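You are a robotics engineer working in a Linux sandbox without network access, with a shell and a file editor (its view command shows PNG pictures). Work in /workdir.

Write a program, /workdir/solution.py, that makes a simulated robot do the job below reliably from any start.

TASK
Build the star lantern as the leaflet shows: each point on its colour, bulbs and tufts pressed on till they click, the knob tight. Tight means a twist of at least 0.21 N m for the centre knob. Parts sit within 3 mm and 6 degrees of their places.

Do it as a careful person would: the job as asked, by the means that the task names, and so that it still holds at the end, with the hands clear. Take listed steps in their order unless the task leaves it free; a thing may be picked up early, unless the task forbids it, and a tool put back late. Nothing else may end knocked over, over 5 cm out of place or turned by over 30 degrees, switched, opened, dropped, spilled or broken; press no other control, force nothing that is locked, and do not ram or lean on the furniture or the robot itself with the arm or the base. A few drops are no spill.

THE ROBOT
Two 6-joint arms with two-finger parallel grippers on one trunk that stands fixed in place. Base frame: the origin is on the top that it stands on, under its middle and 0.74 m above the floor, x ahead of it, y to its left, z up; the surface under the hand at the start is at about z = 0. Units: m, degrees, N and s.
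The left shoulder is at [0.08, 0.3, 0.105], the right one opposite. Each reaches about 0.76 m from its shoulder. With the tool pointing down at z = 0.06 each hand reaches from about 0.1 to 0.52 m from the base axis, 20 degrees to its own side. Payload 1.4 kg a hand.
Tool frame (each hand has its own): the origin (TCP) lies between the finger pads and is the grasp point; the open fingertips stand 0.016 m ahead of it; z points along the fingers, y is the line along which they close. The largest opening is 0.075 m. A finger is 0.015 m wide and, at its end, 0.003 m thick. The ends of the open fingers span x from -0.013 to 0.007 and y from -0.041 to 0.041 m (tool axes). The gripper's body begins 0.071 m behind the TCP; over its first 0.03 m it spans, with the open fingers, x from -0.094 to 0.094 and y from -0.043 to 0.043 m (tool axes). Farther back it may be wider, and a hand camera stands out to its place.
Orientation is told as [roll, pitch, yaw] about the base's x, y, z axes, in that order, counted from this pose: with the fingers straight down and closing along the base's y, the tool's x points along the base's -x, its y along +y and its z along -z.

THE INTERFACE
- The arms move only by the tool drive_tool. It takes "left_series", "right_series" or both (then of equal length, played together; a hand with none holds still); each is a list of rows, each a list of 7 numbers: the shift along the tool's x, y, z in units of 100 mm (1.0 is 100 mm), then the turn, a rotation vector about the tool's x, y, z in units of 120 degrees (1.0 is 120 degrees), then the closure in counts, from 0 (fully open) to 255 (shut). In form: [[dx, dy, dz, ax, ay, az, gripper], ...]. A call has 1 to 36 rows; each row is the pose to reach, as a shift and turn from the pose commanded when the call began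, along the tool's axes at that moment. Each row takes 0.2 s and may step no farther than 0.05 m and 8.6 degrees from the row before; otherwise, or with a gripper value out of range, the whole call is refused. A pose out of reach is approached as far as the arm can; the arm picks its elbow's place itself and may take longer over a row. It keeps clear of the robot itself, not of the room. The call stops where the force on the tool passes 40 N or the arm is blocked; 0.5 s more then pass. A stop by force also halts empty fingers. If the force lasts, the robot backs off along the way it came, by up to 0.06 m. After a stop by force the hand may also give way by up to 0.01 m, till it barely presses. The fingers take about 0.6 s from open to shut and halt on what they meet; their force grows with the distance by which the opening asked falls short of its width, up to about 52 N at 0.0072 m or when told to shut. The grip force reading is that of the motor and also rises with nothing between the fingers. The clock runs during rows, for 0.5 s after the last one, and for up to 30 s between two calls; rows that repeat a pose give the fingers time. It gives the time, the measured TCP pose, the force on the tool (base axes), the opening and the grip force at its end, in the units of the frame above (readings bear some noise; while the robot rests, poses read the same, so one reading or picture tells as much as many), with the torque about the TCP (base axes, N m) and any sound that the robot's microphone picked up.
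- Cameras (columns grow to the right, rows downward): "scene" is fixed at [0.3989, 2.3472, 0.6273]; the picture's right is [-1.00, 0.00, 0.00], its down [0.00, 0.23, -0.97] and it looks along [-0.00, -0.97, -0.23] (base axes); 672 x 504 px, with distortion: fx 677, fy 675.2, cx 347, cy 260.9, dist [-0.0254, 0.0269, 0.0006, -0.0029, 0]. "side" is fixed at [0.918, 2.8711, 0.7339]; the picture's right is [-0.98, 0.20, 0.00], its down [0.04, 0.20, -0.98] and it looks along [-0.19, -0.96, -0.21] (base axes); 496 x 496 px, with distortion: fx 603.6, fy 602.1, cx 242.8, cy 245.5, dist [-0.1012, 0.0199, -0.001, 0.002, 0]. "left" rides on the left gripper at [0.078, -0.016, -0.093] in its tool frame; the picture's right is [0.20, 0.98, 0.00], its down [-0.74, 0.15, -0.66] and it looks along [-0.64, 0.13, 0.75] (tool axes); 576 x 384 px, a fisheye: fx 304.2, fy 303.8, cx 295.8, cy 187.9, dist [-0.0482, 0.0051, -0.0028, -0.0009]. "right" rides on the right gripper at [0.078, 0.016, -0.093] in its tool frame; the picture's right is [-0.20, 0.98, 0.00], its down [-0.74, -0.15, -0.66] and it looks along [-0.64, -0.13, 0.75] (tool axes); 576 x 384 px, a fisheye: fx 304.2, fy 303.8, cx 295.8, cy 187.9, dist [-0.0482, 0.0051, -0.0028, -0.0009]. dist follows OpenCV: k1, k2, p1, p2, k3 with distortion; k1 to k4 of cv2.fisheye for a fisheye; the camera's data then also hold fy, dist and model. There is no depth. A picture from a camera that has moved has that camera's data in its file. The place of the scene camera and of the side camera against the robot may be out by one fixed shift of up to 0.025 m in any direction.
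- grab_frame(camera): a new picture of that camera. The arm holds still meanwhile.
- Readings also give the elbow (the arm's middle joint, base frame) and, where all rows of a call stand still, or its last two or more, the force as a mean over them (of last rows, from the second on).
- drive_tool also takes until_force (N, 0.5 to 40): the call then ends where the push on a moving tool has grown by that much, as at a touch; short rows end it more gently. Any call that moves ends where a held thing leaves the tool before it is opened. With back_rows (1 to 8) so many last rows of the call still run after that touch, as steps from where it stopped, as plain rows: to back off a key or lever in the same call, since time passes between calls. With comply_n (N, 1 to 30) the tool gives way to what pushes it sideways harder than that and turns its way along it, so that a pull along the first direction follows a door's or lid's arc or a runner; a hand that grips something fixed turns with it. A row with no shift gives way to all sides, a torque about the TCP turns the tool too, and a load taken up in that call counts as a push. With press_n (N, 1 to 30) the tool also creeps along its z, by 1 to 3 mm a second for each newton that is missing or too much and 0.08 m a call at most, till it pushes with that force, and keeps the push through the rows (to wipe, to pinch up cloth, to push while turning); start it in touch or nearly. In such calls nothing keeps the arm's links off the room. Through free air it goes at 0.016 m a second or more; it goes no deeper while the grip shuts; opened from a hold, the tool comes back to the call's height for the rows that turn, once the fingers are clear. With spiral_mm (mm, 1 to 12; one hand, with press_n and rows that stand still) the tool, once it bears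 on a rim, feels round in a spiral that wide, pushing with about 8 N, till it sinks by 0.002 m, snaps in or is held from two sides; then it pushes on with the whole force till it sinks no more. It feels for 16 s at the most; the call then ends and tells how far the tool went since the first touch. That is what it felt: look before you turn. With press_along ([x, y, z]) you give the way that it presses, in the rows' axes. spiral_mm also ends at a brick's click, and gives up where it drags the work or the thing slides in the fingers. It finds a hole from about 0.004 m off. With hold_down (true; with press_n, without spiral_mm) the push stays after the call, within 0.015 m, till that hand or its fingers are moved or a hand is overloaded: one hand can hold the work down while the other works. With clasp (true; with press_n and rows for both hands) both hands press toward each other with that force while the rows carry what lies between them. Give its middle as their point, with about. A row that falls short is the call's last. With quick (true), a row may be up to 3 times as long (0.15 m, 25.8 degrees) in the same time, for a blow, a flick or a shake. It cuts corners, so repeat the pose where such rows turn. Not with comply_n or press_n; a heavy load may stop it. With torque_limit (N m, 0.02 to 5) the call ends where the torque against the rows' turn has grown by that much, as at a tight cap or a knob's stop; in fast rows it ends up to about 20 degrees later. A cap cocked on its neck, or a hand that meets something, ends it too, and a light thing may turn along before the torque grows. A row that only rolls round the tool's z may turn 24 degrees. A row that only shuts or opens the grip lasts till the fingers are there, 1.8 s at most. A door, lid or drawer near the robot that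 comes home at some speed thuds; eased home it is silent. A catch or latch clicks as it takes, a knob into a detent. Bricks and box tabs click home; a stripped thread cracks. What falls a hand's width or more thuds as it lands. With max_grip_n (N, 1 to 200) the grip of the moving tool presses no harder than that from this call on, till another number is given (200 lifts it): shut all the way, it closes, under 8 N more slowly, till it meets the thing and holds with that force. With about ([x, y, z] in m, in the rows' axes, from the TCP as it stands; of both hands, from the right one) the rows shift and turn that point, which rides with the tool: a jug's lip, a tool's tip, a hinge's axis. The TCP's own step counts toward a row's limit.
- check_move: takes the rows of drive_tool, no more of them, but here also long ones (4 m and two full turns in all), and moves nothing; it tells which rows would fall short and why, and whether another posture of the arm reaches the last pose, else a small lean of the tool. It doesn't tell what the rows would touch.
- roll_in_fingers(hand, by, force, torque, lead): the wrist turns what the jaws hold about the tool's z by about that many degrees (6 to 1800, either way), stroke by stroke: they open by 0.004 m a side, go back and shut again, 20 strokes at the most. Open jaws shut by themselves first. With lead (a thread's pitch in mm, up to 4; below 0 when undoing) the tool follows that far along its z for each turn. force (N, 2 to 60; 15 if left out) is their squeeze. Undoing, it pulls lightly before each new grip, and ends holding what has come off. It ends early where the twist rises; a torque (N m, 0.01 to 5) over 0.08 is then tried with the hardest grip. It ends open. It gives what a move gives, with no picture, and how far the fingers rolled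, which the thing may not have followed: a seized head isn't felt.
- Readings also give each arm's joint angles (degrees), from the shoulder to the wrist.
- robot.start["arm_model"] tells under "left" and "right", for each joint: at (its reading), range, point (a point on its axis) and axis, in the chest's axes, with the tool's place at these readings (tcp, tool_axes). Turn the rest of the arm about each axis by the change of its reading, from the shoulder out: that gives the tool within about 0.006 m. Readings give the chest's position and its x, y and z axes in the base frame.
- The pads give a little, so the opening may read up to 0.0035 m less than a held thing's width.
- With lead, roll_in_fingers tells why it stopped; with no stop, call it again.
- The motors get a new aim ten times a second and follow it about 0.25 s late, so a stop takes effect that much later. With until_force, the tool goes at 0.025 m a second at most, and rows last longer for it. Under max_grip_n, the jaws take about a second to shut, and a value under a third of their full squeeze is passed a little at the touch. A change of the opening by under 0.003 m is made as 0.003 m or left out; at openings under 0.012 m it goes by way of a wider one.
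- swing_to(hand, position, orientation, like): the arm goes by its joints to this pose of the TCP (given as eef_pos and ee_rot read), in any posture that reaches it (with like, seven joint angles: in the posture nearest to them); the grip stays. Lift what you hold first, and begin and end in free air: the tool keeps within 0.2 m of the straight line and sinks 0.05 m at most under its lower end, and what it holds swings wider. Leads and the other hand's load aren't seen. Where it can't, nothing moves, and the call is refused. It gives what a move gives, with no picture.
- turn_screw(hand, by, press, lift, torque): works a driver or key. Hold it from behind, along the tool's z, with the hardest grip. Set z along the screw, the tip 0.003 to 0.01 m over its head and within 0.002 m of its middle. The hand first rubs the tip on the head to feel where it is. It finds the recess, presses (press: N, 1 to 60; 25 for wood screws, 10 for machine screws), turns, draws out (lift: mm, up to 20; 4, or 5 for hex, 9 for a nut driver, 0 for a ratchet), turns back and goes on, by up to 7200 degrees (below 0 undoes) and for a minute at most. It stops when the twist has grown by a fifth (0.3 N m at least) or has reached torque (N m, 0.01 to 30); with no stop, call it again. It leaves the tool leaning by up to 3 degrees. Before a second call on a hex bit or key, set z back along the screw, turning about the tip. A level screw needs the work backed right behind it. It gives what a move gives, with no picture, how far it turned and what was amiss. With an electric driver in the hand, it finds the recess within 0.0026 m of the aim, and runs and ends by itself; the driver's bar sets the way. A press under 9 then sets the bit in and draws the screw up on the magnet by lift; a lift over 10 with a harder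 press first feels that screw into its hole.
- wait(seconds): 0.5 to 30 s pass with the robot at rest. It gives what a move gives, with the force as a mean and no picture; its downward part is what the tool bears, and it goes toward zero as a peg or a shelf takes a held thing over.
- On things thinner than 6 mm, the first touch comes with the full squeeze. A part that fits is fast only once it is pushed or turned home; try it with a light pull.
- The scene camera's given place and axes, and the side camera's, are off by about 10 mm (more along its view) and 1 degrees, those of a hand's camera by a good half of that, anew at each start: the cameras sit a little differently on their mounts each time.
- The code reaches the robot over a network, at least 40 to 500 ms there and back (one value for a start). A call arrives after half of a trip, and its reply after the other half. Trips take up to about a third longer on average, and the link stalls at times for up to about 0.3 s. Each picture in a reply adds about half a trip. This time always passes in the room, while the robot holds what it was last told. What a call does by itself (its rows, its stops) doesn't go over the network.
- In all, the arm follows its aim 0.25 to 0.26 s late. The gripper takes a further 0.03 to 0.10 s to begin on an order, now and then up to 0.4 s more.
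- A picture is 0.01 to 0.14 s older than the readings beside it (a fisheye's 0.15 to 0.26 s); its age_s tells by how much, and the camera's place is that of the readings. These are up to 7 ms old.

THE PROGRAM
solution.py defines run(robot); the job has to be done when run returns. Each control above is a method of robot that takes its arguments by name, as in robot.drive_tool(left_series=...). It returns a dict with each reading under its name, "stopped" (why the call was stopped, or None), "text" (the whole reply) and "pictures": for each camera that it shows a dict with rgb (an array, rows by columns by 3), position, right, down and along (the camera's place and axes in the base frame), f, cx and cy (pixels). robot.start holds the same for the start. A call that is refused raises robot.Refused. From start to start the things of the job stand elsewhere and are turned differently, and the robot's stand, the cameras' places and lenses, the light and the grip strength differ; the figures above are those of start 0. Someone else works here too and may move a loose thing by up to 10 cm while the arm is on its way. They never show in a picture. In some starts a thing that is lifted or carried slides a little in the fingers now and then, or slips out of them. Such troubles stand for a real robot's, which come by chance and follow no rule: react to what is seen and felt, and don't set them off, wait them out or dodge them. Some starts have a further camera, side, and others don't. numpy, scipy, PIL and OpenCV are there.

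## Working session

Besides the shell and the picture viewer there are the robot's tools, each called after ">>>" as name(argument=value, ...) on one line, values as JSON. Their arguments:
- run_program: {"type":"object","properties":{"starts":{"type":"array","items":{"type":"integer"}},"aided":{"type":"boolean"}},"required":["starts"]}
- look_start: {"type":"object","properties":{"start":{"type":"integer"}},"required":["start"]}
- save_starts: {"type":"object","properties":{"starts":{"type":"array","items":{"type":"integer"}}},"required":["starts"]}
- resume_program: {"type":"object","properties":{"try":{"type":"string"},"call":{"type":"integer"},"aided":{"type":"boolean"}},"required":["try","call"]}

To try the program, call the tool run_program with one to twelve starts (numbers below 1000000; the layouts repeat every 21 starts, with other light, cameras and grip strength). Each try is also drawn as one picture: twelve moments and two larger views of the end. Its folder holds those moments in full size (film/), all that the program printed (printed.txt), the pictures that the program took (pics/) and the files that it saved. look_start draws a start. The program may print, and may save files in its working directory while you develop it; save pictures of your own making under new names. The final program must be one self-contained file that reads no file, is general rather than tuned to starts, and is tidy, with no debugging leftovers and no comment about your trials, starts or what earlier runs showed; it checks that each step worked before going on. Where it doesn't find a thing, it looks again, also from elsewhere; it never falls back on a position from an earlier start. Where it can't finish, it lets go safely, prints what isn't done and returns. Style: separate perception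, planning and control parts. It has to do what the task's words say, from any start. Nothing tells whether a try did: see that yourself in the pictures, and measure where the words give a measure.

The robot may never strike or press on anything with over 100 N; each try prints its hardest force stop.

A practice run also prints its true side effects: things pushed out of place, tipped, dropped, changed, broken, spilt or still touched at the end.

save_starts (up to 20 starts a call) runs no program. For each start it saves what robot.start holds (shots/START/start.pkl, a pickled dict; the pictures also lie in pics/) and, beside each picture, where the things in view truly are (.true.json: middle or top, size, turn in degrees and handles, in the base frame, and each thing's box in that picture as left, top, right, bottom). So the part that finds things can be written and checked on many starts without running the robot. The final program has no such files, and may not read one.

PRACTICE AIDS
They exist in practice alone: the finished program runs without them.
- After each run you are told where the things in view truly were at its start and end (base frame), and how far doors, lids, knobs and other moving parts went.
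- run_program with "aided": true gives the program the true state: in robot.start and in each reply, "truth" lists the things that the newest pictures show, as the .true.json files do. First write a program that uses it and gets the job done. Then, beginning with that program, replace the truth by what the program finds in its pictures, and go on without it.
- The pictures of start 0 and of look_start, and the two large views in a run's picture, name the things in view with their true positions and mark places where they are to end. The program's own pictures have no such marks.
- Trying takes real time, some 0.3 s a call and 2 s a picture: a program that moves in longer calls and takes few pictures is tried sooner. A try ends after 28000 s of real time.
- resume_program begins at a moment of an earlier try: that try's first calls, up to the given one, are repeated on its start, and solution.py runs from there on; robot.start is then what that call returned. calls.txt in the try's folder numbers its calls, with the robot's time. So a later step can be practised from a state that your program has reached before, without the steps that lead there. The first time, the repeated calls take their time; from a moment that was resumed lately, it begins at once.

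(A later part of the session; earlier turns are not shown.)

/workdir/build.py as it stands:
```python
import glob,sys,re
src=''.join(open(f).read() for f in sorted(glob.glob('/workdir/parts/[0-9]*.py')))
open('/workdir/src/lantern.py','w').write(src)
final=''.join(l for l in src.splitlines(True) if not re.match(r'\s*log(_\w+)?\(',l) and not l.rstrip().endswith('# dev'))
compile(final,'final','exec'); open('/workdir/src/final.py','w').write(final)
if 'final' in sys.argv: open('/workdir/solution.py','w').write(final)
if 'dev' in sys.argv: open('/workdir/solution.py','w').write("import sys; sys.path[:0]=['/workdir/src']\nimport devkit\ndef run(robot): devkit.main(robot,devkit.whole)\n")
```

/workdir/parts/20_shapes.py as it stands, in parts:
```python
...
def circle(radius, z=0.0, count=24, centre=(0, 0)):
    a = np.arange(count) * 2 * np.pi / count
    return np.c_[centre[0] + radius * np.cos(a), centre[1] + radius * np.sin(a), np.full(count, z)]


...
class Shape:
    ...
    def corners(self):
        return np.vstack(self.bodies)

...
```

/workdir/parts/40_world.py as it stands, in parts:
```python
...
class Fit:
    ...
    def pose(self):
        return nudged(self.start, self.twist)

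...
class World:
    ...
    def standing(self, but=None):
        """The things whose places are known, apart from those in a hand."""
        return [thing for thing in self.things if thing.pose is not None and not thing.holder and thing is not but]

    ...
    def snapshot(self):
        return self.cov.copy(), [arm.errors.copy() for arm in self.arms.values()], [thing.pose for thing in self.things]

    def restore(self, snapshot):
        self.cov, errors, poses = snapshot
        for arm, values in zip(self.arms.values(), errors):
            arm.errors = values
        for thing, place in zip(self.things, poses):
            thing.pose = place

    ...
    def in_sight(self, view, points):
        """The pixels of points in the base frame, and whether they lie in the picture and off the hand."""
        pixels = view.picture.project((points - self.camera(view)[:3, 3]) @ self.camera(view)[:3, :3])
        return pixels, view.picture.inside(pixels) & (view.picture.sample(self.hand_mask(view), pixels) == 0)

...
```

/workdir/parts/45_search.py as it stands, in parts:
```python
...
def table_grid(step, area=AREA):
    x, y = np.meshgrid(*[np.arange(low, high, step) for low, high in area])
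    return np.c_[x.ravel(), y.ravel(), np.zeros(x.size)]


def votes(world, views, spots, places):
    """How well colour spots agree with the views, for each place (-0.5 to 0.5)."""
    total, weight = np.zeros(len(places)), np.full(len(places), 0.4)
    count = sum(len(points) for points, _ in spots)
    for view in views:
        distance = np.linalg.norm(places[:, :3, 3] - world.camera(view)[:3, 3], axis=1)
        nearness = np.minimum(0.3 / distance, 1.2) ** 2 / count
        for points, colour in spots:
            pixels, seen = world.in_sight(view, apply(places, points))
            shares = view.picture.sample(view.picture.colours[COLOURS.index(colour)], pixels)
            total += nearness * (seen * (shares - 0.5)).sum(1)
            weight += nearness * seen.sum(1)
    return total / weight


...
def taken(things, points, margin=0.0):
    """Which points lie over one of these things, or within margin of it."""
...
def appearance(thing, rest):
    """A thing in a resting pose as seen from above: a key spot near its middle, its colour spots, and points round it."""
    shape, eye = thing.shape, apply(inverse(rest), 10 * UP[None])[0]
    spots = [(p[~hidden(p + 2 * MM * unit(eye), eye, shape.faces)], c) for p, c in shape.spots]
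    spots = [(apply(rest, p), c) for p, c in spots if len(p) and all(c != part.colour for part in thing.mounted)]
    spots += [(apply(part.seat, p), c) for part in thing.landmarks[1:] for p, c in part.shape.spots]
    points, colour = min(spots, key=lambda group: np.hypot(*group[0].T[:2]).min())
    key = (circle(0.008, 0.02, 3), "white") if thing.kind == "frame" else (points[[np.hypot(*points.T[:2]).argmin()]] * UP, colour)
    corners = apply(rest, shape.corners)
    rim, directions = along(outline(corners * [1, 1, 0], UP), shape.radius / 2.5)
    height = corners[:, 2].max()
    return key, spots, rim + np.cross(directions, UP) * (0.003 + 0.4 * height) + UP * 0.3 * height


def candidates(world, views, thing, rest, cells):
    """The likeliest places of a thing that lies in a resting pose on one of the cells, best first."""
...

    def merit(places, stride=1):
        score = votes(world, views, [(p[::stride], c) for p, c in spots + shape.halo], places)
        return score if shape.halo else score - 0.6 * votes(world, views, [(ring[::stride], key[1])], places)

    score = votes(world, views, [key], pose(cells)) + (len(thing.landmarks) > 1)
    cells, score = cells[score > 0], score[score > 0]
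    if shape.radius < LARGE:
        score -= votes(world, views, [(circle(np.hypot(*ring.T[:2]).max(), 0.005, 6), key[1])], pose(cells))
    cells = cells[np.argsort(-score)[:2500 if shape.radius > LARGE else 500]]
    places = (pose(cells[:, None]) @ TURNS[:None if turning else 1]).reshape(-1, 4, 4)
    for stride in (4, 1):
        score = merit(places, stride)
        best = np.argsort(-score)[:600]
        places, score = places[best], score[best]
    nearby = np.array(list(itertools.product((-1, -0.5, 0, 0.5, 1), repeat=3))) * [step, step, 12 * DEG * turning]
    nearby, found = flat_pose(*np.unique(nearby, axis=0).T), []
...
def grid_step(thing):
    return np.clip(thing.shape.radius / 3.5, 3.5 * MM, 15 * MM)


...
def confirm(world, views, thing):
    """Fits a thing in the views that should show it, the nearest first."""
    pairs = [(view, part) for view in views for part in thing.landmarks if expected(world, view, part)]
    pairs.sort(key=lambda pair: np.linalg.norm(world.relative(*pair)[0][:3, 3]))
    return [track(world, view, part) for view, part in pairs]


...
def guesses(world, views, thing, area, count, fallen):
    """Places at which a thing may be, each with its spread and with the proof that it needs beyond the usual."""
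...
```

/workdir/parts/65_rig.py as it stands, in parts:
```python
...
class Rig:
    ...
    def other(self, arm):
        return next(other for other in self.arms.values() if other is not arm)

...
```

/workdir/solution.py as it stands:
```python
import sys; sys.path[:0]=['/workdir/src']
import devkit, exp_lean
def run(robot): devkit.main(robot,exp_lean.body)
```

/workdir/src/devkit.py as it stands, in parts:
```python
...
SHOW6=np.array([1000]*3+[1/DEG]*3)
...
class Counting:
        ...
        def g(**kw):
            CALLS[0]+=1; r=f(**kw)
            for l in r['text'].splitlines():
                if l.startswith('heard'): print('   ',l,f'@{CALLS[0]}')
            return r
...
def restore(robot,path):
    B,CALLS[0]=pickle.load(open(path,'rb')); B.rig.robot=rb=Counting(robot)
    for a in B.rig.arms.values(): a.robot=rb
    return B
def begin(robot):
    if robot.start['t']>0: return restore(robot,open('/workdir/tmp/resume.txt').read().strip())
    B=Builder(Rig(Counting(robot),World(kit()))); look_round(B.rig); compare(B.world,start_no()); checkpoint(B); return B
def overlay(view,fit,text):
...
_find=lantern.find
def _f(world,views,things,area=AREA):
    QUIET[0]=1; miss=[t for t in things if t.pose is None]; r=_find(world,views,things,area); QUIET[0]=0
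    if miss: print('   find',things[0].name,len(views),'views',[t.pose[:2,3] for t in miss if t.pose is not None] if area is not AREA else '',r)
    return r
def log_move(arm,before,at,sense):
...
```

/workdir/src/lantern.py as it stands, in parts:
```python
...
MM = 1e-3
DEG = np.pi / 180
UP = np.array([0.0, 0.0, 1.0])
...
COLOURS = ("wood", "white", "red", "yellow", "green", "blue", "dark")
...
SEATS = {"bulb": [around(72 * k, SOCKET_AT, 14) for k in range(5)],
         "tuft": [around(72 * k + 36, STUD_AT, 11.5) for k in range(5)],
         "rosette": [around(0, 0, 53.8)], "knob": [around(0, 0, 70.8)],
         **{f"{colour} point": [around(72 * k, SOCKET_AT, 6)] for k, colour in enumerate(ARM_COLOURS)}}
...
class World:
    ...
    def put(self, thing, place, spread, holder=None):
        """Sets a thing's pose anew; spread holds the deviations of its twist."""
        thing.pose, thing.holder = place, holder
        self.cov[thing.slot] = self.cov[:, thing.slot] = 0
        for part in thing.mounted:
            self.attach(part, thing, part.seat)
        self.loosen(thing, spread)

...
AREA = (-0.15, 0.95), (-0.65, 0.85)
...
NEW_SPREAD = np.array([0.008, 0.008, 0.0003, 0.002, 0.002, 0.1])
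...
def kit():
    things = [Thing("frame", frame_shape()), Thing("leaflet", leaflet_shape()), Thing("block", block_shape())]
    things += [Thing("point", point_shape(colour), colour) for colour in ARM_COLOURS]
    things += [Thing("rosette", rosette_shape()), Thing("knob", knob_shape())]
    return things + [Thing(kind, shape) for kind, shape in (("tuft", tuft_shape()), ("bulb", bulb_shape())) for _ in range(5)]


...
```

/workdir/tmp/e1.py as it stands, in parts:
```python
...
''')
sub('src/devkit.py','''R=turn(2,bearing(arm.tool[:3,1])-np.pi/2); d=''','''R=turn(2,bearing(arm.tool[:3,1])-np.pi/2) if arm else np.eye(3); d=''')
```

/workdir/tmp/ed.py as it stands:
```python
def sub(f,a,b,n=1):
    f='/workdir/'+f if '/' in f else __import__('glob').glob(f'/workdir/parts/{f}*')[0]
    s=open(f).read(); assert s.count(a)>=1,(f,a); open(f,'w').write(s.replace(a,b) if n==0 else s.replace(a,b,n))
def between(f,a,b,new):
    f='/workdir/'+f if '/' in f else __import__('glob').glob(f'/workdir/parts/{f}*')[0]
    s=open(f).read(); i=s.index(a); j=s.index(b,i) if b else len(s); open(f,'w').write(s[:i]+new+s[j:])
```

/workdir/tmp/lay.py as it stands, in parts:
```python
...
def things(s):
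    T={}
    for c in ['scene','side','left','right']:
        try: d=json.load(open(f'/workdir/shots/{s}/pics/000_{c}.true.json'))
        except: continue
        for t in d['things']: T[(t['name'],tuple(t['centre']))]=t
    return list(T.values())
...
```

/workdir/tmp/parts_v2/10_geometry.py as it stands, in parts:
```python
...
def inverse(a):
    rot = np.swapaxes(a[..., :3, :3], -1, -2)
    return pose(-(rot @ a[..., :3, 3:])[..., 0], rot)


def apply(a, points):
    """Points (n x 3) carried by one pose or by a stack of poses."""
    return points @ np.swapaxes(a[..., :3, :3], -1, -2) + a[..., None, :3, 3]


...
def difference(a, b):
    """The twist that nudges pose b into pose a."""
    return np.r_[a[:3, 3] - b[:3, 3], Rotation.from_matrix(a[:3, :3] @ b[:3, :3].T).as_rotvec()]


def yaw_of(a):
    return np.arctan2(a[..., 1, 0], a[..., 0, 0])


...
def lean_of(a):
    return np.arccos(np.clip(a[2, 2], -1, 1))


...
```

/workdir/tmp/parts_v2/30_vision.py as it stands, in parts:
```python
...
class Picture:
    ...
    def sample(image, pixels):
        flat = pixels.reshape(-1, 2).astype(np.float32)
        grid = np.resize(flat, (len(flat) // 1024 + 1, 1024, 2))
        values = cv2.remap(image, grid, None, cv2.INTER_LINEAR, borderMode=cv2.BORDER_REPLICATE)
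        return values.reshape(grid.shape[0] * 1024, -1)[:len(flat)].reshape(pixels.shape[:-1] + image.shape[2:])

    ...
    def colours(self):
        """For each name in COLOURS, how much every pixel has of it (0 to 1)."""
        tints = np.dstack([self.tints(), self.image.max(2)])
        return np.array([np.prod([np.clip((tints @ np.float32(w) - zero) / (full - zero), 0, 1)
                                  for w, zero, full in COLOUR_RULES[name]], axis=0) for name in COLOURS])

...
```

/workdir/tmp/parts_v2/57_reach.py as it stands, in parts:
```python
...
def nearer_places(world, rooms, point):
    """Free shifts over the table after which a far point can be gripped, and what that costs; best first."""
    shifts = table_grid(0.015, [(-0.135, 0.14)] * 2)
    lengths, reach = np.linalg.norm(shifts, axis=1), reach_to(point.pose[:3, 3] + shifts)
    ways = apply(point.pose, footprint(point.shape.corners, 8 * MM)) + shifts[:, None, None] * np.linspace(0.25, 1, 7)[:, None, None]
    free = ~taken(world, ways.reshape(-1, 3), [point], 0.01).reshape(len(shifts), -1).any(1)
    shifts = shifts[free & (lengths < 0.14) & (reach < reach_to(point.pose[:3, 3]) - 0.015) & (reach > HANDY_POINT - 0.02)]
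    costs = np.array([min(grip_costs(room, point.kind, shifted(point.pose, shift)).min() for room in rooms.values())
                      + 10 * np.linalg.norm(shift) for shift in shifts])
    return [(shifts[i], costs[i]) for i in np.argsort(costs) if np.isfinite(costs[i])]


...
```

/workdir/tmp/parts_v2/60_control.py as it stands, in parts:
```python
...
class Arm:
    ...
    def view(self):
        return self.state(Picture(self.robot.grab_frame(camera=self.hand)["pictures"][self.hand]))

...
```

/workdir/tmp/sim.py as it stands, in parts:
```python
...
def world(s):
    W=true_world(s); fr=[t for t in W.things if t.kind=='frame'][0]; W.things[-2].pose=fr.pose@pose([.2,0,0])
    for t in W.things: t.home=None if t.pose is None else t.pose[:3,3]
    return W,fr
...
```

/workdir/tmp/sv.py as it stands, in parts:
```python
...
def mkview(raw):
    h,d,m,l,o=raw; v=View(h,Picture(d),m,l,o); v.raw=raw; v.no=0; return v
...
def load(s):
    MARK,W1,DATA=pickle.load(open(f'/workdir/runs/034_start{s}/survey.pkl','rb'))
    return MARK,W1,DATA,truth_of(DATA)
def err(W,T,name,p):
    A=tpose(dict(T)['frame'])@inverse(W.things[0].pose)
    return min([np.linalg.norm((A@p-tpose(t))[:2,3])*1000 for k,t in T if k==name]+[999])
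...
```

```bash
cd /workdir/tmp; cat > e3.py <<'EOF'
from ed import *
sub('57','taken(world, ways.reshape(-1, 3), [point], 0.01)','taken(world.standing(but=point), ways.reshape(-1, 3), 0.01)')
sub('src/devkit.py','''def _f(world,views,things,area=AREA):
    QUIET[0]=1; miss=[t for t in things if t.pose is None]; r=_find(world,views,things,area); QUIET[0]=0
    if miss: print('   find',things[0].name,len(views),'views',[t.pose[:2,3] for t in miss if t.pose is not None] if area is not AREA else '',r)
''','''OFFERS=[None]
def log_offers(offers): OFFERS[0]=offers
lantern.log_offers=log_offers
def _f(world,views,things,area=AREA,fallen=False):
    QUIET[0]=1; miss=[t for t in things if t.pose is None]; t0=time.process_time(); r=_find(world,views,things,area,fallen); QUIET[0]=0
    if miss: print('   find',things[0].name,len(views),'views',[np.r_[t.pose[:3,3]*1000,lean_of(t.pose)/DEG].round() for t in miss if t.pose is not None] if fallen else '',r,np.array(sorted([o[0] for o in OFFERS[0]])[::-1][:len(miss)+2]),f'{time.process_time()-t0:.0f}s')
''')
sub('src/devkit.py','''    for a in B.rig.arms.values(): a.robot=rb
    return B''','''    for a in B.rig.arms.values(): a.robot=rb
    reshape(B.world)
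    return B
def reshape(W):
    for t,u in zip(W.things,kit()): t.shape=u.shape''')
EOF
python e3.py; cd ..; python build.py dev; cat > tmp/sv2.py <<'EOF'
from sv import *
for s in map(int,sys.argv[1:]):
    MARK,W1,DATA,T=load(s); W=MARK['world']; f=MARK['first']; reshape(W)
    views=[mkview(r) for r,_ in DATA[f-MARK['nviews']:f+9]][-24:]
    t0=time.process_time(); out=[]
    for name in SEATS:
        th=[t for t in W.things if t.name==name]
        devkit._find(W,views,th)
        m=sorted([o[0] for o in OFFERS[0]])[::-1]
        es=[999 if t.pose is None else err(W,T,name,t.pose) for t in th]
        out.append(f"{name[:4]} "+','.join('-' if t.pose is None else f'{e:.0f}' for t,e in zip(th,es))+' ['+' '.join(f'{x:.2f}' for x in m[max(len(th)-2,0):len(th)+2] if x>-1)+']')
    print(s,f'{time.process_time()-t0:.0f}s',' | '.join(out),flush=True)
EOF
cd tmp; (python sv2.py 42 43 44 46 47 49 > s1.txt 2>&1 &  python sv2.py 51 52 55 56 58 59 > s2.txt 2>&1; wait); cat s1.txt s2.txt
```

```text
42 17s bulb 1,2,1,1,1 [0.16 0.15] | tuft 2,76,1,1,3 [0.10 0.07] | rose 3 [0.18] | knob 999 [0.03 0.02 0.02] | red  1 [0.18] | whit 3 [0.22] | blue 1 [0.19 0.15] | gree 1 [0.14] | yell 2 [0.17]
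43 20s bulb 1,1,1,1,- [0.06 -0.08] | tuft 1,1,1,1,117 [0.10 0.07 -0.12 -0.15] | rose - [] | knob 999 [0.15 -0.04 -0.04] | red  1 [0.18 0.16] | whit 1 [0.24] | blue 2 [0.14] | gree 2 [0.21] | yell 2 [0.22 0.21]
44 17s bulb 0,1,1,384,0 [0.13 0.13 0.13 0.10] | tuft 189,1,68,2,1 [0.09 0.09 0.05 0.01] | rose - [] | knob 999 [0.16] | red  1 [0.18 -0.00] | whit - [] | blue 1 [0.13] | gree 1 [0.18 -0.09] | yell 2 [0.15 0.15]
46 13s bulb 1,1,0,-,- [] | tuft 1,1,1,3,108 [0.11 0.09 0.08 -0.17] | rose - [] | knob - [-0.20] | red  0 [0.15 0.15] | whit 2 [0.18] | blue 1 [0.07] | gree 1 [0.19] | yell 2 [0.20]
47 14s bulb 2,3,2,2,- [0.20] | tuft 1,2,2,3,2 [0.14 0.12 -0.06 -0.11] | rose 4 [0.22] | knob 999 [0.14 0.13] | red  3 [0.19 0.18] | whit - [] | blue 4 [0.17] | gree 3 [0.20] | yell 2 [0.22 0.22]
49 17s bulb 2,2,2,2,2 [0.11 0.06] | tuft 1,95,3,2,1 [0.11 0.10 0.09] | rose 3 [0.21] | knob 999 [0.17] | red  1 [0.21 -0.05] | whit 2 [0.21] | blue 2 [0.21 -0.03] | gree 1 [0.16] | yell 51 [0.17 0.14]
51 20s bulb 2,1,350,-,- [-0.07 -0.09 -0.11 -0.13] | tuft 1,1,2,1,1 [0.15 0.13 0.13 -0.01] | rose 2 [0.20 -0.01] | knob 999 [0.13 -0.05] | red  1 [0.18 0.18] | whit 1 [0.16] | blue - [] | gree 2 [0.22 0.22] | yell 1 [0.16]
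52 20s bulb 1,1,1,1,1 [0.13 0.03 -0.08] | tuft 2,1,1,104,213 [0.08 0.06 0.06 -0.06] | rose - [] | knob 999 [0.12 0.10] | red  2 [0.18] | whit - [] | blue 2 [0.17] | gree 2 [0.17] | yell 1 [0.22 0.20]
55 19s bulb 0,0,0,0,0 [0.19 0.17] | tuft 1,1,0,1,1 [0.14 0.14 -0.13 -0.15] | rose 1 [0.22] | knob 999 [0.16] | red  2 [0.11] | whit - [] | blue 0 [0.14] | gree 2 [0.19 0.02] | yell 1 [0.17]
56 15s bulb 1,2,2,2,1 [0.20 0.09 -0.16] | tuft 1,1,1,1,2 [0.11 0.11 0.08 -0.11] | rose 3 [0.23] | knob 999 [0.11 0.10 0.10] | red  2 [0.16] | whit 2 [0.17] | blue 1 [0.03] | gree 2 [0.23 0.17] | yell 1 [0.24 0.24]
58 16s bulb 3,0,1,0,1 [0.13 0.03] | tuft 1,2,1,3,70 [0.10 0.09 -0.06 -0.12] | rose 4 [0.20] | knob 999 [0.07 0.07 -0.05] | red  1 [0.20] | whit 2 [0.20] | blue 1 [0.21 0.02] | gree 2 [0.20] | yell 3 [0.13]
59 13s bulb 2,2,2,1,2 [0.19 0.18] | tuft 1,2,0,1,64 [0.16 0.10 -0.13 -0.19] | rose 4 [0.19] | knob 999 [0.17 0.16 -0.13] | red  2 [0.21] | whit 2 [0.21] | blue 2 [0.20 0.06] | gree 2 [0.21 -0.02] | yell 2 [0.19]
```

```bash
cd /workdir/tmp; cat > sv3.py <<'EOF'
from sv import *
for s in map(int,sys.argv[1:]):
    MARK,W1,DATA,T=load(s); W=MARK['world']; f=MARK['first']; reshape(W)
    views=[mkview(r) for r,_ in DATA[f-MARK['nviews']:f+9]][-24:]
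    print(s,'views total',len(DATA),'first',f,'last',MARK['last'])
    A=W.things[0].pose@inverse(W1.things[0].pose)
    for name in SEATS:
        th=[t for t in W.things if t.name==name]
        devkit._find(W,views,th)
        old=[A@t.pose for t in W1.things if t.name==name and t.pose is not None]
        for t in th:
            if t.pose is not None and min([np.linalg.norm((t.pose-o)[:2,3]) for o in old]+[9])>.008: print('  new only',name,t.pose[:2,3])
        miss=[t for t in th if t.pose is None]
        for o in old:
            if miss and min([np.linalg.norm((t.pose-o)[:2,3]) for t in th if t.pose is not None]+[9])>.008:
                t=miss[0]; b=W.snapshot(); W.put(t,o,NEW_SPREAD); fits=confirm(W,views,t); W.restore(b)
                print('  old only',name,o[:2,3],'err',round(err(W,T,name,o)),[f'{int(x.good)}:{x.match:.2f}/{x.tint:.2f}' for x in fits],'cands',[(round(np.linalg.norm((c[1]-o)[:2,3])*1000),round(c[0],2)) for c in OFFERS[0]])
EOF
(python sv3.py 43 44 46 47 > s1.txt 2>&1 &  python sv3.py 51 52 55 49 > s2.txt 2>&1; wait); cat s1.txt s2.txt | sed 's/np.float64//g'
```

```text
43 views total 31 first 12 last 26
  old only bulb [0.15 0.16] err 1 ['1:0.91/0.74'] cands [(84, (0.17)), (125, (0.16)), (168, (0.13)), (42, (0.06)), (344, -1.0), (458, -1.0), (194, -1.0), (334, (-0.08))]
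  new only tuft [ 0.05 -0.13]
  old only rosette [ 0.05 -0.13] err 1 ['1:0.96/0.97', '1:0.98/0.97', '1:0.94/0.97'] cands [(752, -1.0), (167, -1.0)]
44 views total 31 first 12 last 26
  new only bulb [ 0.25 -0.27]
  new only tuft [ 0.22 -0.25]
  old only rosette [ 0.22 -0.25] err 3 ['1:0.95/0.97', '1:0.97/0.96'] cands []
  old only white point [ 0.29 -0.14] err 2 ['1:0.98/0.90'] cands [(11, -1.0), (536, -1.0), (725, -1.0), (890, -1.0)]
46 views total 31 first 12 last 31
  old only bulb [0.11 0.16] err 0 ['1:0.96/0.84'] cands [(84, (0.18)), (41, (0.19)), (42, (0.16)), (205, -1.0), (950, -1.0), (945, -1.0), (941, -1.0), (908, -1.0)]
  old only bulb [ 0.14 -0.23] err 354 ['1:0.68/0.76'] cands [(445, (0.18)), (418, (0.19)), (372, (0.16)), (313, -1.0), (1162, -1.0), (1162, -1.0), (1161, -1.0), (1191, -1.0)]
  new only tuft [ 0.19 -0.21]
  old only rosette [ 0.19 -0.21] err 1 ['1:0.96/0.96', '1:0.96/0.97', '1:0.99/0.97', '1:0.73/0.79'] cands [(111, -1.0)]
  old only knob [ 0.05 -0.08] err 999 ['1:0.87/0.88', '0:0.54/0.46'] cands [(1, -1.0), (713, (-0.2)), (168, -1.0), (691, -1.0)]
47 views total 31 first 12 last 21
  old only bulb [ 0.1  -0.08] err 4 ['1:1.00/0.96'] cands [(168, (0.2)), (125, (0.2)), (41, (0.2)), (83, (0.2)), (594, -1.0), (707, -1.0), (585, -1.0), (628, -1.0)]
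  old only white point [ 0.5  -0.06] err 6 ['1:0.96/0.80', '1:0.98/0.85', '1:0.89/0.86', '1:0.94/0.92'] cands [(12, -1.0), (272, -1.0), (613, -1.0), (433, -1.0)]
51 views total 36 first 12 last 36
  new only bulb [ 0.1  -0.14]
  old only bulb [0.28 0.17] err 2 ['1:0.97/0.76'] cands [(287, (-0.14)), (299, (-0.09)), (85, (0.16)), (573, (-0.07)), (345, (0.0)), (309, (-0.11)), (126, (0.16)), (302, (-0.13))]
  old only bulb [ 0.21 -0.11] err 294 ['1:0.62/0.96'] cands [(5, (-0.14)), (8, (-0.09)), (304, (0.16)), (496, (-0.07)), (104, (0.0)), (259, (-0.11)), (319, (0.16)), (250, (-0.13))]
  old only bulb [0.24 0.18] err 2 ['1:0.98/0.73'] cands [(290, (-0.14)), (302, (-0.09)), (43, (0.16)), (610, (-0.07)), (336, (0.0)), (278, (-0.11)), (84, (0.16)), (271, (-0.13))]
  old only blue point [0.75 0.17] err 8 ['0:0.49/0.72', '0:0.65/0.74', '0:0.47/0.20', '0:0.43/0.54', '0:0.67/0.71', '0:0.54/0.70', '0:0.64/0.71', '1:0.82/0.94'] cands [(2, -1.0), (45, -1.0), (872, -1.0), (24, -1.0)]
52 views total 33 first 14 last 33
  new only bulb [0.11 0.05]
  new only tuft [ 0.41 -0.12]
  old only rosette [ 0.41 -0.12] err 3 ['1:0.92/0.98', '1:0.97/0.97', '1:1.00/0.97'] cands []
  old only white point [0.41 0.  ] err 1 ['1:0.94/0.87', '1:0.97/0.97'] cands [(610, -1.0), (593, -1.0), (632, -1.0), (611, -1.0)]
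55 views total 36 first 12 last 36
  old only white point [ 0.2  -0.14] err 2 ['0:0.29/0.18', '0:0.20/0.17', '0:0.39/0.61'] cands [(73, -1.0), (856, -1.0), (743, -1.0), (804, -1.0)]
49 views total 41 first 12 last 41
```

```bash
cd /workdir/tmp; cat > sv2.py <<'EOF'
from sv import *
for s in map(int,sys.argv[1:]):
    MARK,W1,DATA,T=load(s); W=MARK['world']; f=MARK['first']; reshape(W)
    ALL=[mkview(r) for r,_ in DATA]; t0=time.process_time(); out=[]
    A=W.things[0].pose@inverse(W1.things[0].pose)
    names=list(dict.fromkeys(t.name for t in W.things if t.name in SEATS))
    for n in range(f+9,len(DATA)+5,5):
        views=ALL[f-MARK['nviews']:n][-24:]
        for name in names: devkit._find(W,views,[t for t in W.things if t.name==name])
        miss=[t.name for t in W.things if t.name in SEATS and t.pose is None]; out.append(','.join(m[:4] for m in miss) or 'all')
        if not miss: break
    bad=[]
    for t in W.things:
        if t.name in SEATS and t.pose is not None:
            e=err(W,T,t.name,t.pose); o=min([np.linalg.norm((t.pose-A@u.pose)[:2,3])*1000 for u in W1.things if u.name==t.name and u.pose is not None]+[999])
            if e>7: bad.append(f'{t.name} {t.pose[:2,3]} true{e:.0f} old{o:.0f}')
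    print(s,f'{time.process_time()-t0:.0f}s',' > '.join(out),'||',' | '.join(bad),flush=True)
EOF
(python sv2.py 42 43 44 46 47 49 > s1.txt 2>&1 &  python sv2.py 51 52 55 56 58 59 > s2.txt 2>&1; wait); cat s1.txt s2.txt
```

```text
42 16s all || knob [ 0.09 -0.03] true999 old3 | tuft [ 0.15 -0.  ] true76 old4
43 29s gree,tuft > tuft > all || knob [0.07 0.16] true999 old4 | tuft [0.03 0.07] true114 old5
44 21s whit,bulb > all || knob [ 0.02 -0.11] true999 old4 | tuft [ 0.19 -0.12] true68 old4
46 21s knob,bulb > all || knob [ 0.05 -0.08] true999 old2
47 21s whit,bulb > whit > all || knob [ 0.24 -0.08] true999 old8
49 17s all || yellow point [ 0.36 -0.03] true51 old4 | knob [ 0.01 -0.11] true999 old4 | tuft [ 0.12 -0.15] true95 old4
51 39s blue,gree,bulb,bulb > blue,gree,bulb > gree > gree || knob [0.07 0.14] true999 old9
52 24s red ,gree > gree > all || knob [0.19 0.01] true999 old9 | tuft [ 0.26 -0.1 ] true105 old9
55 23s whit > whit > whit > whit || knob [ 0.03 -0.09] true999 old9
56 15s all || knob [ 0.08 -0.1 ] true999 old1
58 20s tuft > all || knob [0.03 0.12] true999 old2 | tuft [0.09 0.1 ] true69 old2
59 17s all || knob [0.14 0.02] true999 old9 | tuft [ 0.2  -0.01] true65 old9
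```

```bash
cd /workdir/tmp; cat > sv3.py <<'EOF'
from sv import *
def mk(W,views,t,place,spread):
    b=W.snapshot(); W.put(t,place,spread); fits=confirm(W,views,t); p=t.pose; W.restore(b); return p,' '.join(f'{int(x.good)}:{x.match:.2f}/{x.tint:.2f}' for x in fits)
for a in sys.argv[1:]:
    s,nm,k=a.split(':'); s=int(s)
    MARK,W1,DATA,T=load(s); W=MARK['world']; f=MARK['first']; reshape(W)
    views=[mkview(r) for r,_ in DATA[f-MARK['nviews']:f+9+5*int(k)]][-24:]
    A=W.things[0].pose@inverse(W1.things[0].pose)
    for name in dict.fromkeys(t.name for t in W.things if t.name in SEATS):
        th=[t for t in W.things if t.name==name]
        if name.startswith(nm):
            t=th[0]; o=[A@u.pose for u in W1.things if u.name==name][0]
            print(s,name,o[:2,3],'yaw',round(yaw_of(o)/DEG),'old:',mk(W,views,t,o,NEW_SPREAD)[1])
            for place,spread,_ in guesses(W,views,t,AREA,4,False):
                d=difference(place,o)*SHOW6
                if np.linalg.norm(d[:2])<80: p,txt=mk(W,views,t,place,spread); print('    cand',d[[0,1,5]],'->',(difference(p,o)*SHOW6)[[0,1,5]],txt)
                else: print('    far',d[[0,1,5]])
            break
        devkit._find(W,views,th)
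EOF
(python sv3.py 43:gree:0 44:whit:0 47:whit:0 47:whit:1 > s1.txt 2>&1 &  python sv3.py 51:gree:0 51:gree:3 52:red:0 52:gree:0 55:whit:3 > s2.txt 2>&1; wait); cat s1.txt s2.txt
```

```text
43 green point [ 0.74 -0.17] yaw 1 old: 1:0.93/0.94 1:0.95/0.64 1:0.90/0.77 1:0.92/0.80 1:0.95/0.80 1:0.90/0.79 1:0.93/0.79 1:0.92/0.80 1:0.94/0.77
    cand [ -7.57   0.47 150.5 ] -> [ -4.24  -1.96 158.02] 0:0.47/0.77 0:0.57/0.62 0:0.54/0.72 0:0.51/0.77 0:0.59/0.78 0:0.65/0.83 0:0.53/0.80 0:0.55/0.78 1:0.70/0.85
    cand [ 17.92 -14.82 152.71] -> [ 17.92 -14.82 152.71] 0:0.41/0.79 0:0.61/0.64 0:0.57/0.73 0:0.49/0.78 0:0.58/0.77 0:0.63/0.85 0:0.53/0.78 0:0.47/0.83 0:0.62/0.86
    cand [-47.16  20.7  -32.39] -> [-47.16  20.7  -32.39] 0:0.36/0.54 0:0.54/0.61 0:0.50/0.68 0:0.40/0.64 0:0.41/0.71 0:0.48/0.82 0:0.44/0.75 0:0.63/0.82 0:0.62/0.59
    far [-474.62 -290.59 -165.72]
44 white point [ 0.29 -0.14] yaw -41 old: 1:0.98/0.90
    cand [  6.83 -10.26 163.4 ] -> [  6.83 -10.26 163.4 ] 0:0.48/0.87
    far [-350.55  405.79  166.71]
    far [-74.66 721.02 -75.29]
    far [-32.08 762.75 -77.22]
47 white point [ 0.5  -0.06] yaw 1 old: 1:0.97/0.80 1:0.98/0.85 1:0.89/0.86 1:0.94/0.92
    cand [  10.09   -4.92 -173.58] -> [  10.09   -4.92 -173.58] 0:0.54/0.94 0:0.51/0.82 0:0.49/0.80
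    far [  97.13  615.78 -140.52]
    far [-200.2  -391.54  -91.11]
    far [-602.23  143.36   79.58]
47 white point [ 0.5  -0.06] yaw 1 old: 1:0.97/0.80 1:0.94/0.92
    cand [  12.99   -2.32 -171.38] -> [  12.99   -2.32 -171.38] 0:0.54/0.95 0:0.49/0.85
    far [-603.79 -119.62  -76.83]
    far [-602.68  112.3   -88.65]
    far [-225.13 -381.94 -139.14]
51 green point [ 0.76 -0.11] yaw 4 old: 1:0.88/0.68 1:0.97/0.66 1:0.94/0.47 1:0.94/0.86 1:0.95/0.89 1:0.93/0.83 1:0.94/0.81 1:0.89/0.71
    cand [-12.33   2.97 159.05] -> [-20.34   4.72 158.45] 0:0.47/0.50 0:0.43/0.64 0:0.53/0.58 0:0.59/0.68 0:0.55/0.63 0:0.67/0.78 0:0.66/0.93 0:0.62/0.77 1:0.72/0.76
    cand [   6.86    6.43 -178.46] -> [ -13.26    2.3  -170.14] 0:0.52/0.55 0:0.50/0.55 0:0.46/0.55 0:0.52/0.66 1:0.71/0.80 0:0.54/0.67 1:0.69/0.92 0:0.53/0.64 0:0.54/0.57
    cand [-60.66  19.41 -21.31] -> [-39.68  16.46 -15.58] 0:0.31/0.46 0:0.52/0.47 0:0.47/0.49 0:0.43/0.75 0:0.49/0.71 0:0.62/0.91 0:0.43/0.60 0:0.46/0.48 1:0.71/0.76
    far [-586.68 -307.96  -16.48]
51 green point [ 0.76 -0.11] yaw 4 old: 1:0.88/0.68 1:0.89/0.72 1:0.87/0.70 1:0.94/0.89 1:0.94/0.51
    cand [-0.02 -1.42  4.86] -> [-1.2  -0.69  0.06] 1:0.87/0.68 1:0.89/0.72 1:0.88/0.71 1:0.93/0.89 1:0.96/0.51
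    cand [  21.36   11.72 -162.56] -> [  -3.64    1.6  -165.12] 0:0.43/0.54 0:0.46/0.59 0:0.45/0.71 0:0.59/0.89 1:0.75/0.62
    far [-901.42  -91.94 -151.48]
    far [-585.59 -302.53  -19.01]
52 red point [0.29 0.59] yaw 96 old: 1:0.88/0.97 1:0.83/0.86 1:0.94/0.60 1:0.89/0.83 1:0.93/0.47 1:0.88/0.93
    cand [ -0.25  -6.67 128.31] -> [ -0.25  -6.67 128.31] 0:0.36/0.79 0:0.44/0.83 0:0.47/0.71 0:0.62/0.75 0:0.59/0.77 0:0.52/0.49 0:0.55/0.73
    cand [ -33.16   11.65 -135.79] -> [ -33.16   11.65 -135.79] 0:0.44/0.84 0:0.40/0.84 0:0.44/0.48 0:0.56/0.79 0:0.11/0.07 0:0.52/0.53 0:0.48/0.63
    cand [  -5.49   15.12 -177.87] -> [  -5.49   15.12 -177.87] 0:0.39/0.81 0:0.52/0.72 0:0.57/0.71 0:0.65/0.82 0:0.60/0.57 0:0.56/0.84
    cand [-33.71 -34.84 -71.77] -> [ -7.78 -14.6  -69.26] 0:0.34/0.84 0:0.30/0.68 0:0.48/0.73 1:0.79/0.90 0:0.48/0.46 0:0.51/0.55 0:0.44/0.39 0:0.43/0.56 1:0.70/0.93
52 green point [0.43 0.6 ] yaw 87 old: 1:0.91/0.81 1:0.88/0.93 1:0.82/0.88 1:0.82/0.74 1:0.92/0.86 1:0.91/0.89 1:0.95/0.74
    cand [  2.99   7.39 162.92] -> [ -2.08 -10.37 166.43] 0:0.39/0.68 0:0.36/0.66 0:0.53/0.78 0:0.55/0.75 0:0.56/0.73 1:0.75/0.82 0:0.63/0.77 1:0.73/0.78 0:0.64/0.71
    far [   13.96 -1006.45  -175.45]
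    cand [-33.23 -22.45 -75.83] -> [-33.23 -22.45 -75.83] 0:0.28/0.61 0:0.25/0.59 0:0.38/0.74 0:0.45/0.64 0:0.44/0.71 0:0.67/0.68 0:0.35/0.60 0:0.59/0.59 0:0.43/0.64
    far [   31.71 -1062.7     38.03]
55 white point [ 0.2  -0.14] yaw -58 old: 1:0.93/0.95 1:0.94/0.88 1:0.95/0.90 1:0.96/0.83
    far [146.44 857.5  -64.47]
    cand [ -0.33 -20.73 171.94] -> [ -0.33 -20.73 171.94] 0:0.66/0.93 0:0.28/0.78 0:0.40/0.78 0:0.46/0.75 0:0.20/0.21
    far [261.19 975.77 -62.4 ]
    far [ 83.12 808.22  79.61]
```

```bash
cd /workdir/tmp; sed -n '/^def candidates/,/^def expected/p' parts_v2/45_search.py; sed -n '/^def point_shape/,/^def bulb_shape/p' parts_v2/20_shapes.py
```

```text
def candidates(world, views, thing, area):
    """The likeliest places of a thing that stands on the table, best first."""
    shape = thing.shape
    step = np.clip(shape.radius / 3.5, 3.5 * MM, 15 * MM)
    cells = table_grid(step, area) + UP * STANDING.get(thing.kind, 0)
    cells = cells[~taken(world, cells, [thing] + [t for t in world.things if t.kind == "block"], 6 * MM)]
    points, colour = min(shape.spots, key=lambda spots: np.hypot(*spots[0].T[:2]).min())
    key = [(points[[np.hypot(*points.T[:2]).argmin()]] * [0, 0, 1], colour)]
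    if thing.kind == "frame":
        key = [(circle(0.008, 0.02, 3), "white")]
    score = votes(world, views, key, pose(cells)) + (len(thing.landmarks) > 1)
    cells, score = cells[score > 0], score[score > 0]
    if shape.radius < 0.1 and len(cells):
        score += votes(world, views, [(circle(shape.radius + 0.013, 0.005, 6), "wood")], pose(cells))
    cells = cells[np.argsort(-score)[:2500 if shape.radius > 0.1 else 500]]
    if not len(cells):
        return
    yaws = np.arange(0, 360, 360 if shape.round else 15) * DEG
    places = pose(cells[:, None], turn(2, yaws)).reshape(-1, 4, 4)
    spots = [(p, c) for p, c in shape.spots + shape.halo if all(c != part.colour for part in thing.mounted)]
    spots += [(apply(part.seat, p), c) for part in thing.landmarks[1:] for p, c in part.shape.spots]
    for stride in (4, 1):
        score = votes(world, views, [(p[::stride], c) for p, c in spots], places)
        best = np.argsort(-score)[:600]
        places, score = places[best], score[best]
    nearby = np.array(list(itertools.product((-1, -0.5, 0, 0.5, 1), repeat=3))) * [step, step, 12 * DEG * (not shape.round)]
    nearby, found = flat_pose(*np.unique(nearby, axis=0).T), []
    for place in places[score > 0.05]:
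        if all(np.linalg.norm(place[:3, 3] - other[:3, 3]) > 3 * step for other in found):
            found.append(place)
            score = votes(world, views, spots, place @ nearby)
            weights = np.exp(100 * (score - score.max()))
            middle = np.average(np.c_[nearby[:, :2, 3], yaw_of(nearby)], axis=0, weights=weights)
            yield place @ flat_pose(*middle)


def expected(world, view, thing):
def point_shape(colour):
    """A star point: origin under its grip, x toward its tip."""
    shape = Shape(4, crispness=0.68)
    shape.solid(prism(POINT, 0, POINT_TOP))
    shape.rounds.append((prism(POINT, 0, POINT_TOP), colour))
    shape.line(level(POINT, POINT_TOP))
    shape.turned([(7.85, POINT_TOP), (7.85, 58.6), (5.2, 63.4)], None)
    shape.paint(along(level(np.array(POINT) * 0.75, POINT_TOP), 12 * MM)[0], colour)
    shape.paint(along(level(POINT, POINT_TOP * 0.25), 20 * MM)[0], colour)
    shape.surround(along(level(np.array(POINT) * 1.45, 0), 25 * MM)[0])
    return shape


def bulb_shape():
```

```bash
cd /workdir/tmp; cat > e4.py <<'EOF'
from ed import *
sub('45','''    """How well colour spots agree with the views, for each place (-0.5 to 0.5)."""''','''    """How well colour spots agree with the views, for each place (-0.5 to 0.5). Of a stack of spots the palest counts."""''')
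sub('45','''            pixels, seen = world.in_sight(view, apply(places, points))
            shares = view.picture.sample(view.picture.colours[COLOURS.index(colour)], pixels)
''','''            pixels, seen = world.in_sight(view, apply(places, points.reshape(-1, 3)).reshape(len(places), len(points), -1, 3))
            shares, seen = view.picture.sample(view.picture.colours[COLOURS.index(colour)], pixels).min(2), seen.all(2)
''')
between('45','''    height = corners[:, 2].max()
''','''def candidates''','''    rim = rim + np.cross(directions, UP) * (2 * MM + grid_step(thing) / 2)
    return key, spots, np.stack([rim, rim + UP * corners[:, 2].max()], 1)


''')
sub('45','''        score -= votes(world, views, [(circle(np.hypot(*ring.T[:2]).max(), 0.005, 6), key[1])], pose(cells))''','''        score -= votes(world, views, [(circle(np.hypot(*ring.T[:2]).max() + 0.01, 0.005, 6), key[1])], pose(cells))''')
sub('45','''        if all(np.linalg.norm(place[:3, 3] - other[:3, 3]) > 3 * step for other in found):''','''        if all(np.linalg.norm(difference(place, other) * [1, 1, 1, 0, 0, 2 * step * (not shape.round)]) > 3 * step for other in found):''')
sub('45','''    cells, score = cells[score > 0], score[score > 0]
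''','''    cells, score = cells[score > 0], score[score > 0]
    if not len(cells):
        return
''')
EOF
python e4.py; cd ..; python build.py dev; cd tmp; cat > sv4.py <<'EOF'
from sv import *
for s in map(int,sys.argv[1:]):
    MARK,W1,DATA,T=load(s); W=MARK['world']; f=MARK['first']; reshape(W)
    views=[mkview(r) for r,_ in DATA[f-MARK['nviews']:f+9]][-24:]; t0=time.process_time()
    A=W.things[0].pose@inverse(W1.things[0].pose); out=[]
    for name in dict.fromkeys(t.name for t in W.things if t.name in SEATS):
        th=[t for t in W.things if t.name==name]; t=th[0]; old=[A@u.pose for u in W1.things if u.name==name and u.pose is not None]
        G=[g[0] for g in guesses(W,views,t,AREA,len(th)+3,False)]; r=''
        for o in old:
            D=np.array([difference(g,o)*SHOW6 for g in G]).reshape(-1,6); ok=np.flatnonzero((np.hypot(D[:,0],D[:,1])<10)&(t.shape.round|(abs(D[:,5])<20)))
            r+=str(ok[0]) if len(ok) else 'x'
        out.append(f'{name[:4]} {r}')
        for u,o in zip(th,old): W.put(u,o,NEW_SPREAD)
    print(s,f'{time.process_time()-t0:.0f}s',' | '.join(out),flush=True)
EOF
(python sv4.py 42 43 44 46 47 49 > s1.txt 2>&1 &  python sv4.py 51 52 55 56 58 59 > s2.txt 2>&1; wait); cat s1.txt s2.txt
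```

```text
42 12s red  0 | whit 1 | blue 1 | gree 0 | yell 0 | rose 0 | knob 0 | tuft 01234 | bulb 10432
43 12s red  0 | whit 1 | blue 1 | gree 0 | yell 0 | rose 0 | knob 0 | tuft 10324 | bulb xxxxx
44 10s red  0 | whit x | blue 1 | gree 0 | yell 0 | rose 0 | knob 0 | tuft 20134 | bulb 247xx
46 11s red  0 | whit 0 | blue 0 | gree 0 | yell 0 | rose 0 | knob 0 | tuft 02143 | bulb 23xxx
47 10s red  0 | whit 0 | blue 0 | gree 0 | yell 0 | rose 0 | knob 0 | tuft 14023 | bulb xxxxx
49 10s red  0 | whit 0 | blue 0 | gree 1 | yell 0 | rose 0 | knob 0 | tuft 01324 | bulb 10x5x
51 15s red  0 | whit 1 | blue x | gree 0 | yell 0 | rose 0 | knob 0 | tuft 01243 | bulb 072xx
52 12s red  0 | whit 2 | blue 0 | gree 0 | yell 0 | rose 0 | knob 0 | tuft 32104 | bulb xxxxx
55 10s red  0 | whit x | blue 0 | gree 0 | yell 0 | rose 0 | knob 0 | tuft 01324 | bulb 10354
56 11s red  0 | whit 1 | blue  | gree 0 | yell 0 | rose 0 | knob 0 | tuft 01324 | bulb xxxxx
58 10s red  0 | whit 0 | blue 0 | gree 0 | yell 3 | rose 0 | knob 0 | tuft 1023x | bulb 265xx
59 9s red  0 | whit 0 | blue 0 | gree 0 | yell 0 | rose 0 | knob 0 | tuft 12043 | bulb 21306
```

```bash
cd /workdir/tmp; cat > sv5.py <<'EOF'
from sv import *
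for s in map(int,sys.argv[1:]):
    MARK,W1,DATA,T=load(s); W=MARK['world']; f=MARK['first']; reshape(W)
    views=[mkview(r) for r,_ in DATA[f-MARK['nviews']:f+9]][-24:]; t0=time.process_time()
    A=W.things[0].pose@inverse(W1.things[0].pose); out=[]
    for t,u in zip(W.things,W1.things):
        if t.name in SEATS and t.kind!='bulb' and u.pose is not None: W.put(t,A@u.pose,NEW_SPREAD)
    t=W.things[-1]; old=np.array([A@u.pose for u in W1.things if u.name=='bulb' and u.pose is not None])
    G=np.array([g[0] for g in guesses(W,views,t,AREA,8,False)]); key,spots,ring=appearance(t,pose())
    for nm,P in(('old',old),('cand',G)):
        print(s,nm)
        for p in P: print('   ',p[:3,3]*1000,np.array([votes(W,views,x,p[None])[0] for x in ([key],spots,[(ring,'white')],[(circle(.0228,.005,6),'white')],[(circle(.027,.005,6),'white')])]))
EOF
python sv5.py 43 56
```

```text
43 old
    [223.14 132.31   5.93] [ 0.43  0.35 -0.37 -0.31 -0.32]
    [300.85 100.62   5.98] [ 0.45  0.29 -0.44 -0.36 -0.42]
    [184.18 148.1    5.91] [ 0.38  0.28 -0.4  -0.32 -0.31]
    [262.07 116.35   5.95] [ 0.43  0.32 -0.37 -0.31 -0.32]
    [145.51 164.25   5.89] [ 0.41  0.2  -0.42 -0.3  -0.35]
43 cand
    [ 630.7  -240.78    6.  ] [ 0.43  0.34 -0.25 -0.09 -0.13]
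    [ 640.24 -240.55    6.  ] [ 0.43  0.34 -0.21 -0.07 -0.09]
    [ 651.15 -239.55    6.  ] [ 0.42  0.33 -0.17 -0.07 -0.11]
    [ 617.6 -240.5    6. ] [ 0.43  0.32 -0.22 -0.11 -0.14]
    [ 665.22 -239.33    6.  ] [ 0.42  0.32 -0.17 -0.09 -0.09]
    [ 578.78 -240.6     6.  ] [ 0.44  0.3  -0.27 -0.15 -0.15]
    [879.82 358.85   6.  ] [ 0.35  0.34 -0.13 -0.01 -0.  ]
    [ 604.16 -239.12    6.  ] [ 0.44  0.27 -0.31 -0.14 -0.14]
56 old
    [130.21 -21.45   5.5 ] [ 0.45  0.3  -0.41 -0.2  -0.22]
    [116.72 103.54   5.66] [ 0.45  0.38 -0.29 -0.16 -0.19]
    [125.71  20.01   5.55] [ 0.45  0.35 -0.37 -0.12 -0.2 ]
    [122.09  61.48   5.64] [ 0.43  0.31 -0.33 -0.15 -0.21]
    [112.78 145.41   5.7 ] [ 0.33  0.3  -0.31 -0.25 -0.33]
56 cand
    [471.36 239.66   6.  ] [ 0.45  0.4  -0.21 -0.02 -0.06]
    [472.28 225.52   6.  ] [ 0.45  0.4  -0.19 -0.02 -0.03]
    [469.18 287.83   6.  ] [ 0.46  0.41 -0.18 -0.03 -0.03]
    [469.28 260.81   6.  ] [ 0.46  0.38 -0.23 -0.01 -0.02]
    [469.34 274.51   6.  ] [ 0.46  0.4  -0.2  -0.03 -0.03]
    [468.72 301.18   6.  ] [ 0.46  0.4  -0.19 -0.01 -0.01]
    [472.7  210.48   6.  ] [ 0.41  0.39 -0.22 -0.05 -0.06]
    [477.99 131.73   6.  ] [ 0.44  0.38 -0.2  -0.04 -0.04]
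```

```bash
cd /workdir/tmp; cat >> sv5.py <<'EOF'
    cells=table_grid(grid_step(t),AREA)
    print([ (o.name,taken([o],old[:,:3,3],.006).astype(int)) for o in W.standing(but=t) if taken([o],old[:,:3,3],.006).any()])
    usual=pose(UP*IN_BLOCK); key,spots,ring=appearance(t,usual); print(key,ring.shape,[len(p) for p,_ in spots])
    sc=votes(W,views,[key],pose(cells)); near=[np.linalg.norm(cells[:,:2]-o[:2,3],axis=1).argmin() for o in old]; print(len(cells),(sc>0).sum(),sc[near])
EOF
python sv5.py 43 | tail -4
```

```text
    [ 604.16 -239.12    6.  ] [ 0.44  0.27 -0.31 -0.14 -0.14]
[]
(array([[0.  , 0.  , 0.04]]), 'white') (15, 2, 3) [18]
135135 50390 [0.43 0.45 0.38 0.43 0.41]
```

```bash
cd /workdir/tmp; sed -n '/^def candidates/,/^def grid_step/p' ../parts/45_search.py; cat >> sv5.py <<'EOF'
    sc2=sc-votes(W,views,[(circle(np.hypot(*ring.T[:2]).max() + 0.01, 0.005, 6),'white')],pose(cells)); print(np.hypot(*ring.T[:2]).max(),sc2[near],np.sort(sc2)[::-1][[0,100,500]]); print(ring[:2]*1000)
EOF
python sv5.py 43 | tail -8
```

```text
def candidates(world, views, thing, rest, cells):
    """The likeliest places of a thing that lies in a resting pose on one of the cells, best first."""
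    shape, step = thing.shape, grid_step(thing)
    key, spots, ring = appearance(thing, rest)
    turning = not shape.round or abs(rest[2, 2]) < 0.5

    def merit(places, stride=1):
        score = votes(world, views, [(p[::stride], c) for p, c in spots + shape.halo], places)
        return score if shape.halo else score - 0.6 * votes(world, views, [(ring[::stride], key[1])], places)

    score = votes(world, views, [key], pose(cells)) + (len(thing.landmarks) > 1)
    cells, score = cells[score > 0], score[score > 0]
    if not len(cells):
        return
    if shape.radius < LARGE:
        score -= votes(world, views, [(circle(np.hypot(*ring.T[:2]).max() + 0.01, 0.005, 6), key[1])], pose(cells))
    cells = cells[np.argsort(-score)[:2500 if shape.radius > LARGE else 500]]
    places = (pose(cells[:, None]) @ TURNS[:None if turning else 1]).reshape(-1, 4, 4)
    for stride in (4, 1):
        score = merit(places, stride)
        best = np.argsort(-score)[:600]
        places, score = places[best], score[best]
    nearby = np.array(list(itertools.product((-1, -0.5, 0, 0.5, 1), repeat=3))) * [step, step, 12 * DEG * turning]
    nearby, found = flat_pose(*np.unique(nearby, axis=0).T), []
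    for place in places[score > 0.05]:
        if all(np.linalg.norm(difference(place, other) * [1, 1, 1, 0, 0, 2 * step * (not shape.round)]) > 3 * step for other in found):
            found.append(place)
            score = merit(place @ nearby)
            weights = np.exp(70 * (score - score.max()))
            middle = np.average(np.c_[nearby[:, :2, 3], yaw_of(nearby)], axis=0, weights=weights)
            yield place @ flat_pose(*middle)


def grid_step(thing):
(array([[0.  , 0.  , 0.04]]), 'white') (15, 2, 3) [18]
135135 50390 [0.43 0.45 0.38 0.43 0.41]
0.012546886802365579 [0.68 0.84 0.72 0.75 0.72] [0.87 0.65 0.54]
[[[11.76  3.13  0.  ]
  [11.76  3.13 38.6 ]]

 [[10.36  6.53  0.  ]
  [10.36  6.53 38.6 ]]]
```

```bash
cd /workdir/tmp; cat >> sv5.py <<'EOF'
    P=pose(cells[near]); print('merit',votes(W,views,spots,P),votes(W,views,[(ring,'white')],P))
    free=cells[~taken([x for x in W.standing(but=t) if x.kind!='block'],cells,6*MM)]; print(len(free),[np.linalg.norm(free[:,:2]-o[:2,3],axis=1).min() for o in old])
    for p in itertools.islice(candidates(W,views,t,usual,free),3): print(p[:3,3],votes(W,views,spots,p[None]),votes(W,views,[(ring,'white')],p[None]))
    print(t.shape.halo, t.shape.radius)
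EOF
python sv5.py 43 | tail -8
```

```text
 [[10.36  6.53  0.  ]
  [10.36  6.53 38.6 ]]]
merit [0.26 0.21 0.24 0.27 0.18] [-0.35 -0.44 -0.4  -0.37 -0.42]
108069 [np.float64(0.0021669701570477436), np.float64(0.0017500762465102807), np.float64(0.0016792844637884624), np.float64(0.0009431584222655818), np.float64(0.0019573446007945714)]
[ 0.63 -0.24  0.  ] [0.34] [-0.4]
[ 0.64 -0.24  0.  ] [0.34] [-0.38]
[ 0.65 -0.24  0.  ] [0.33] [-0.39]
[] 0.009000000000000001
```

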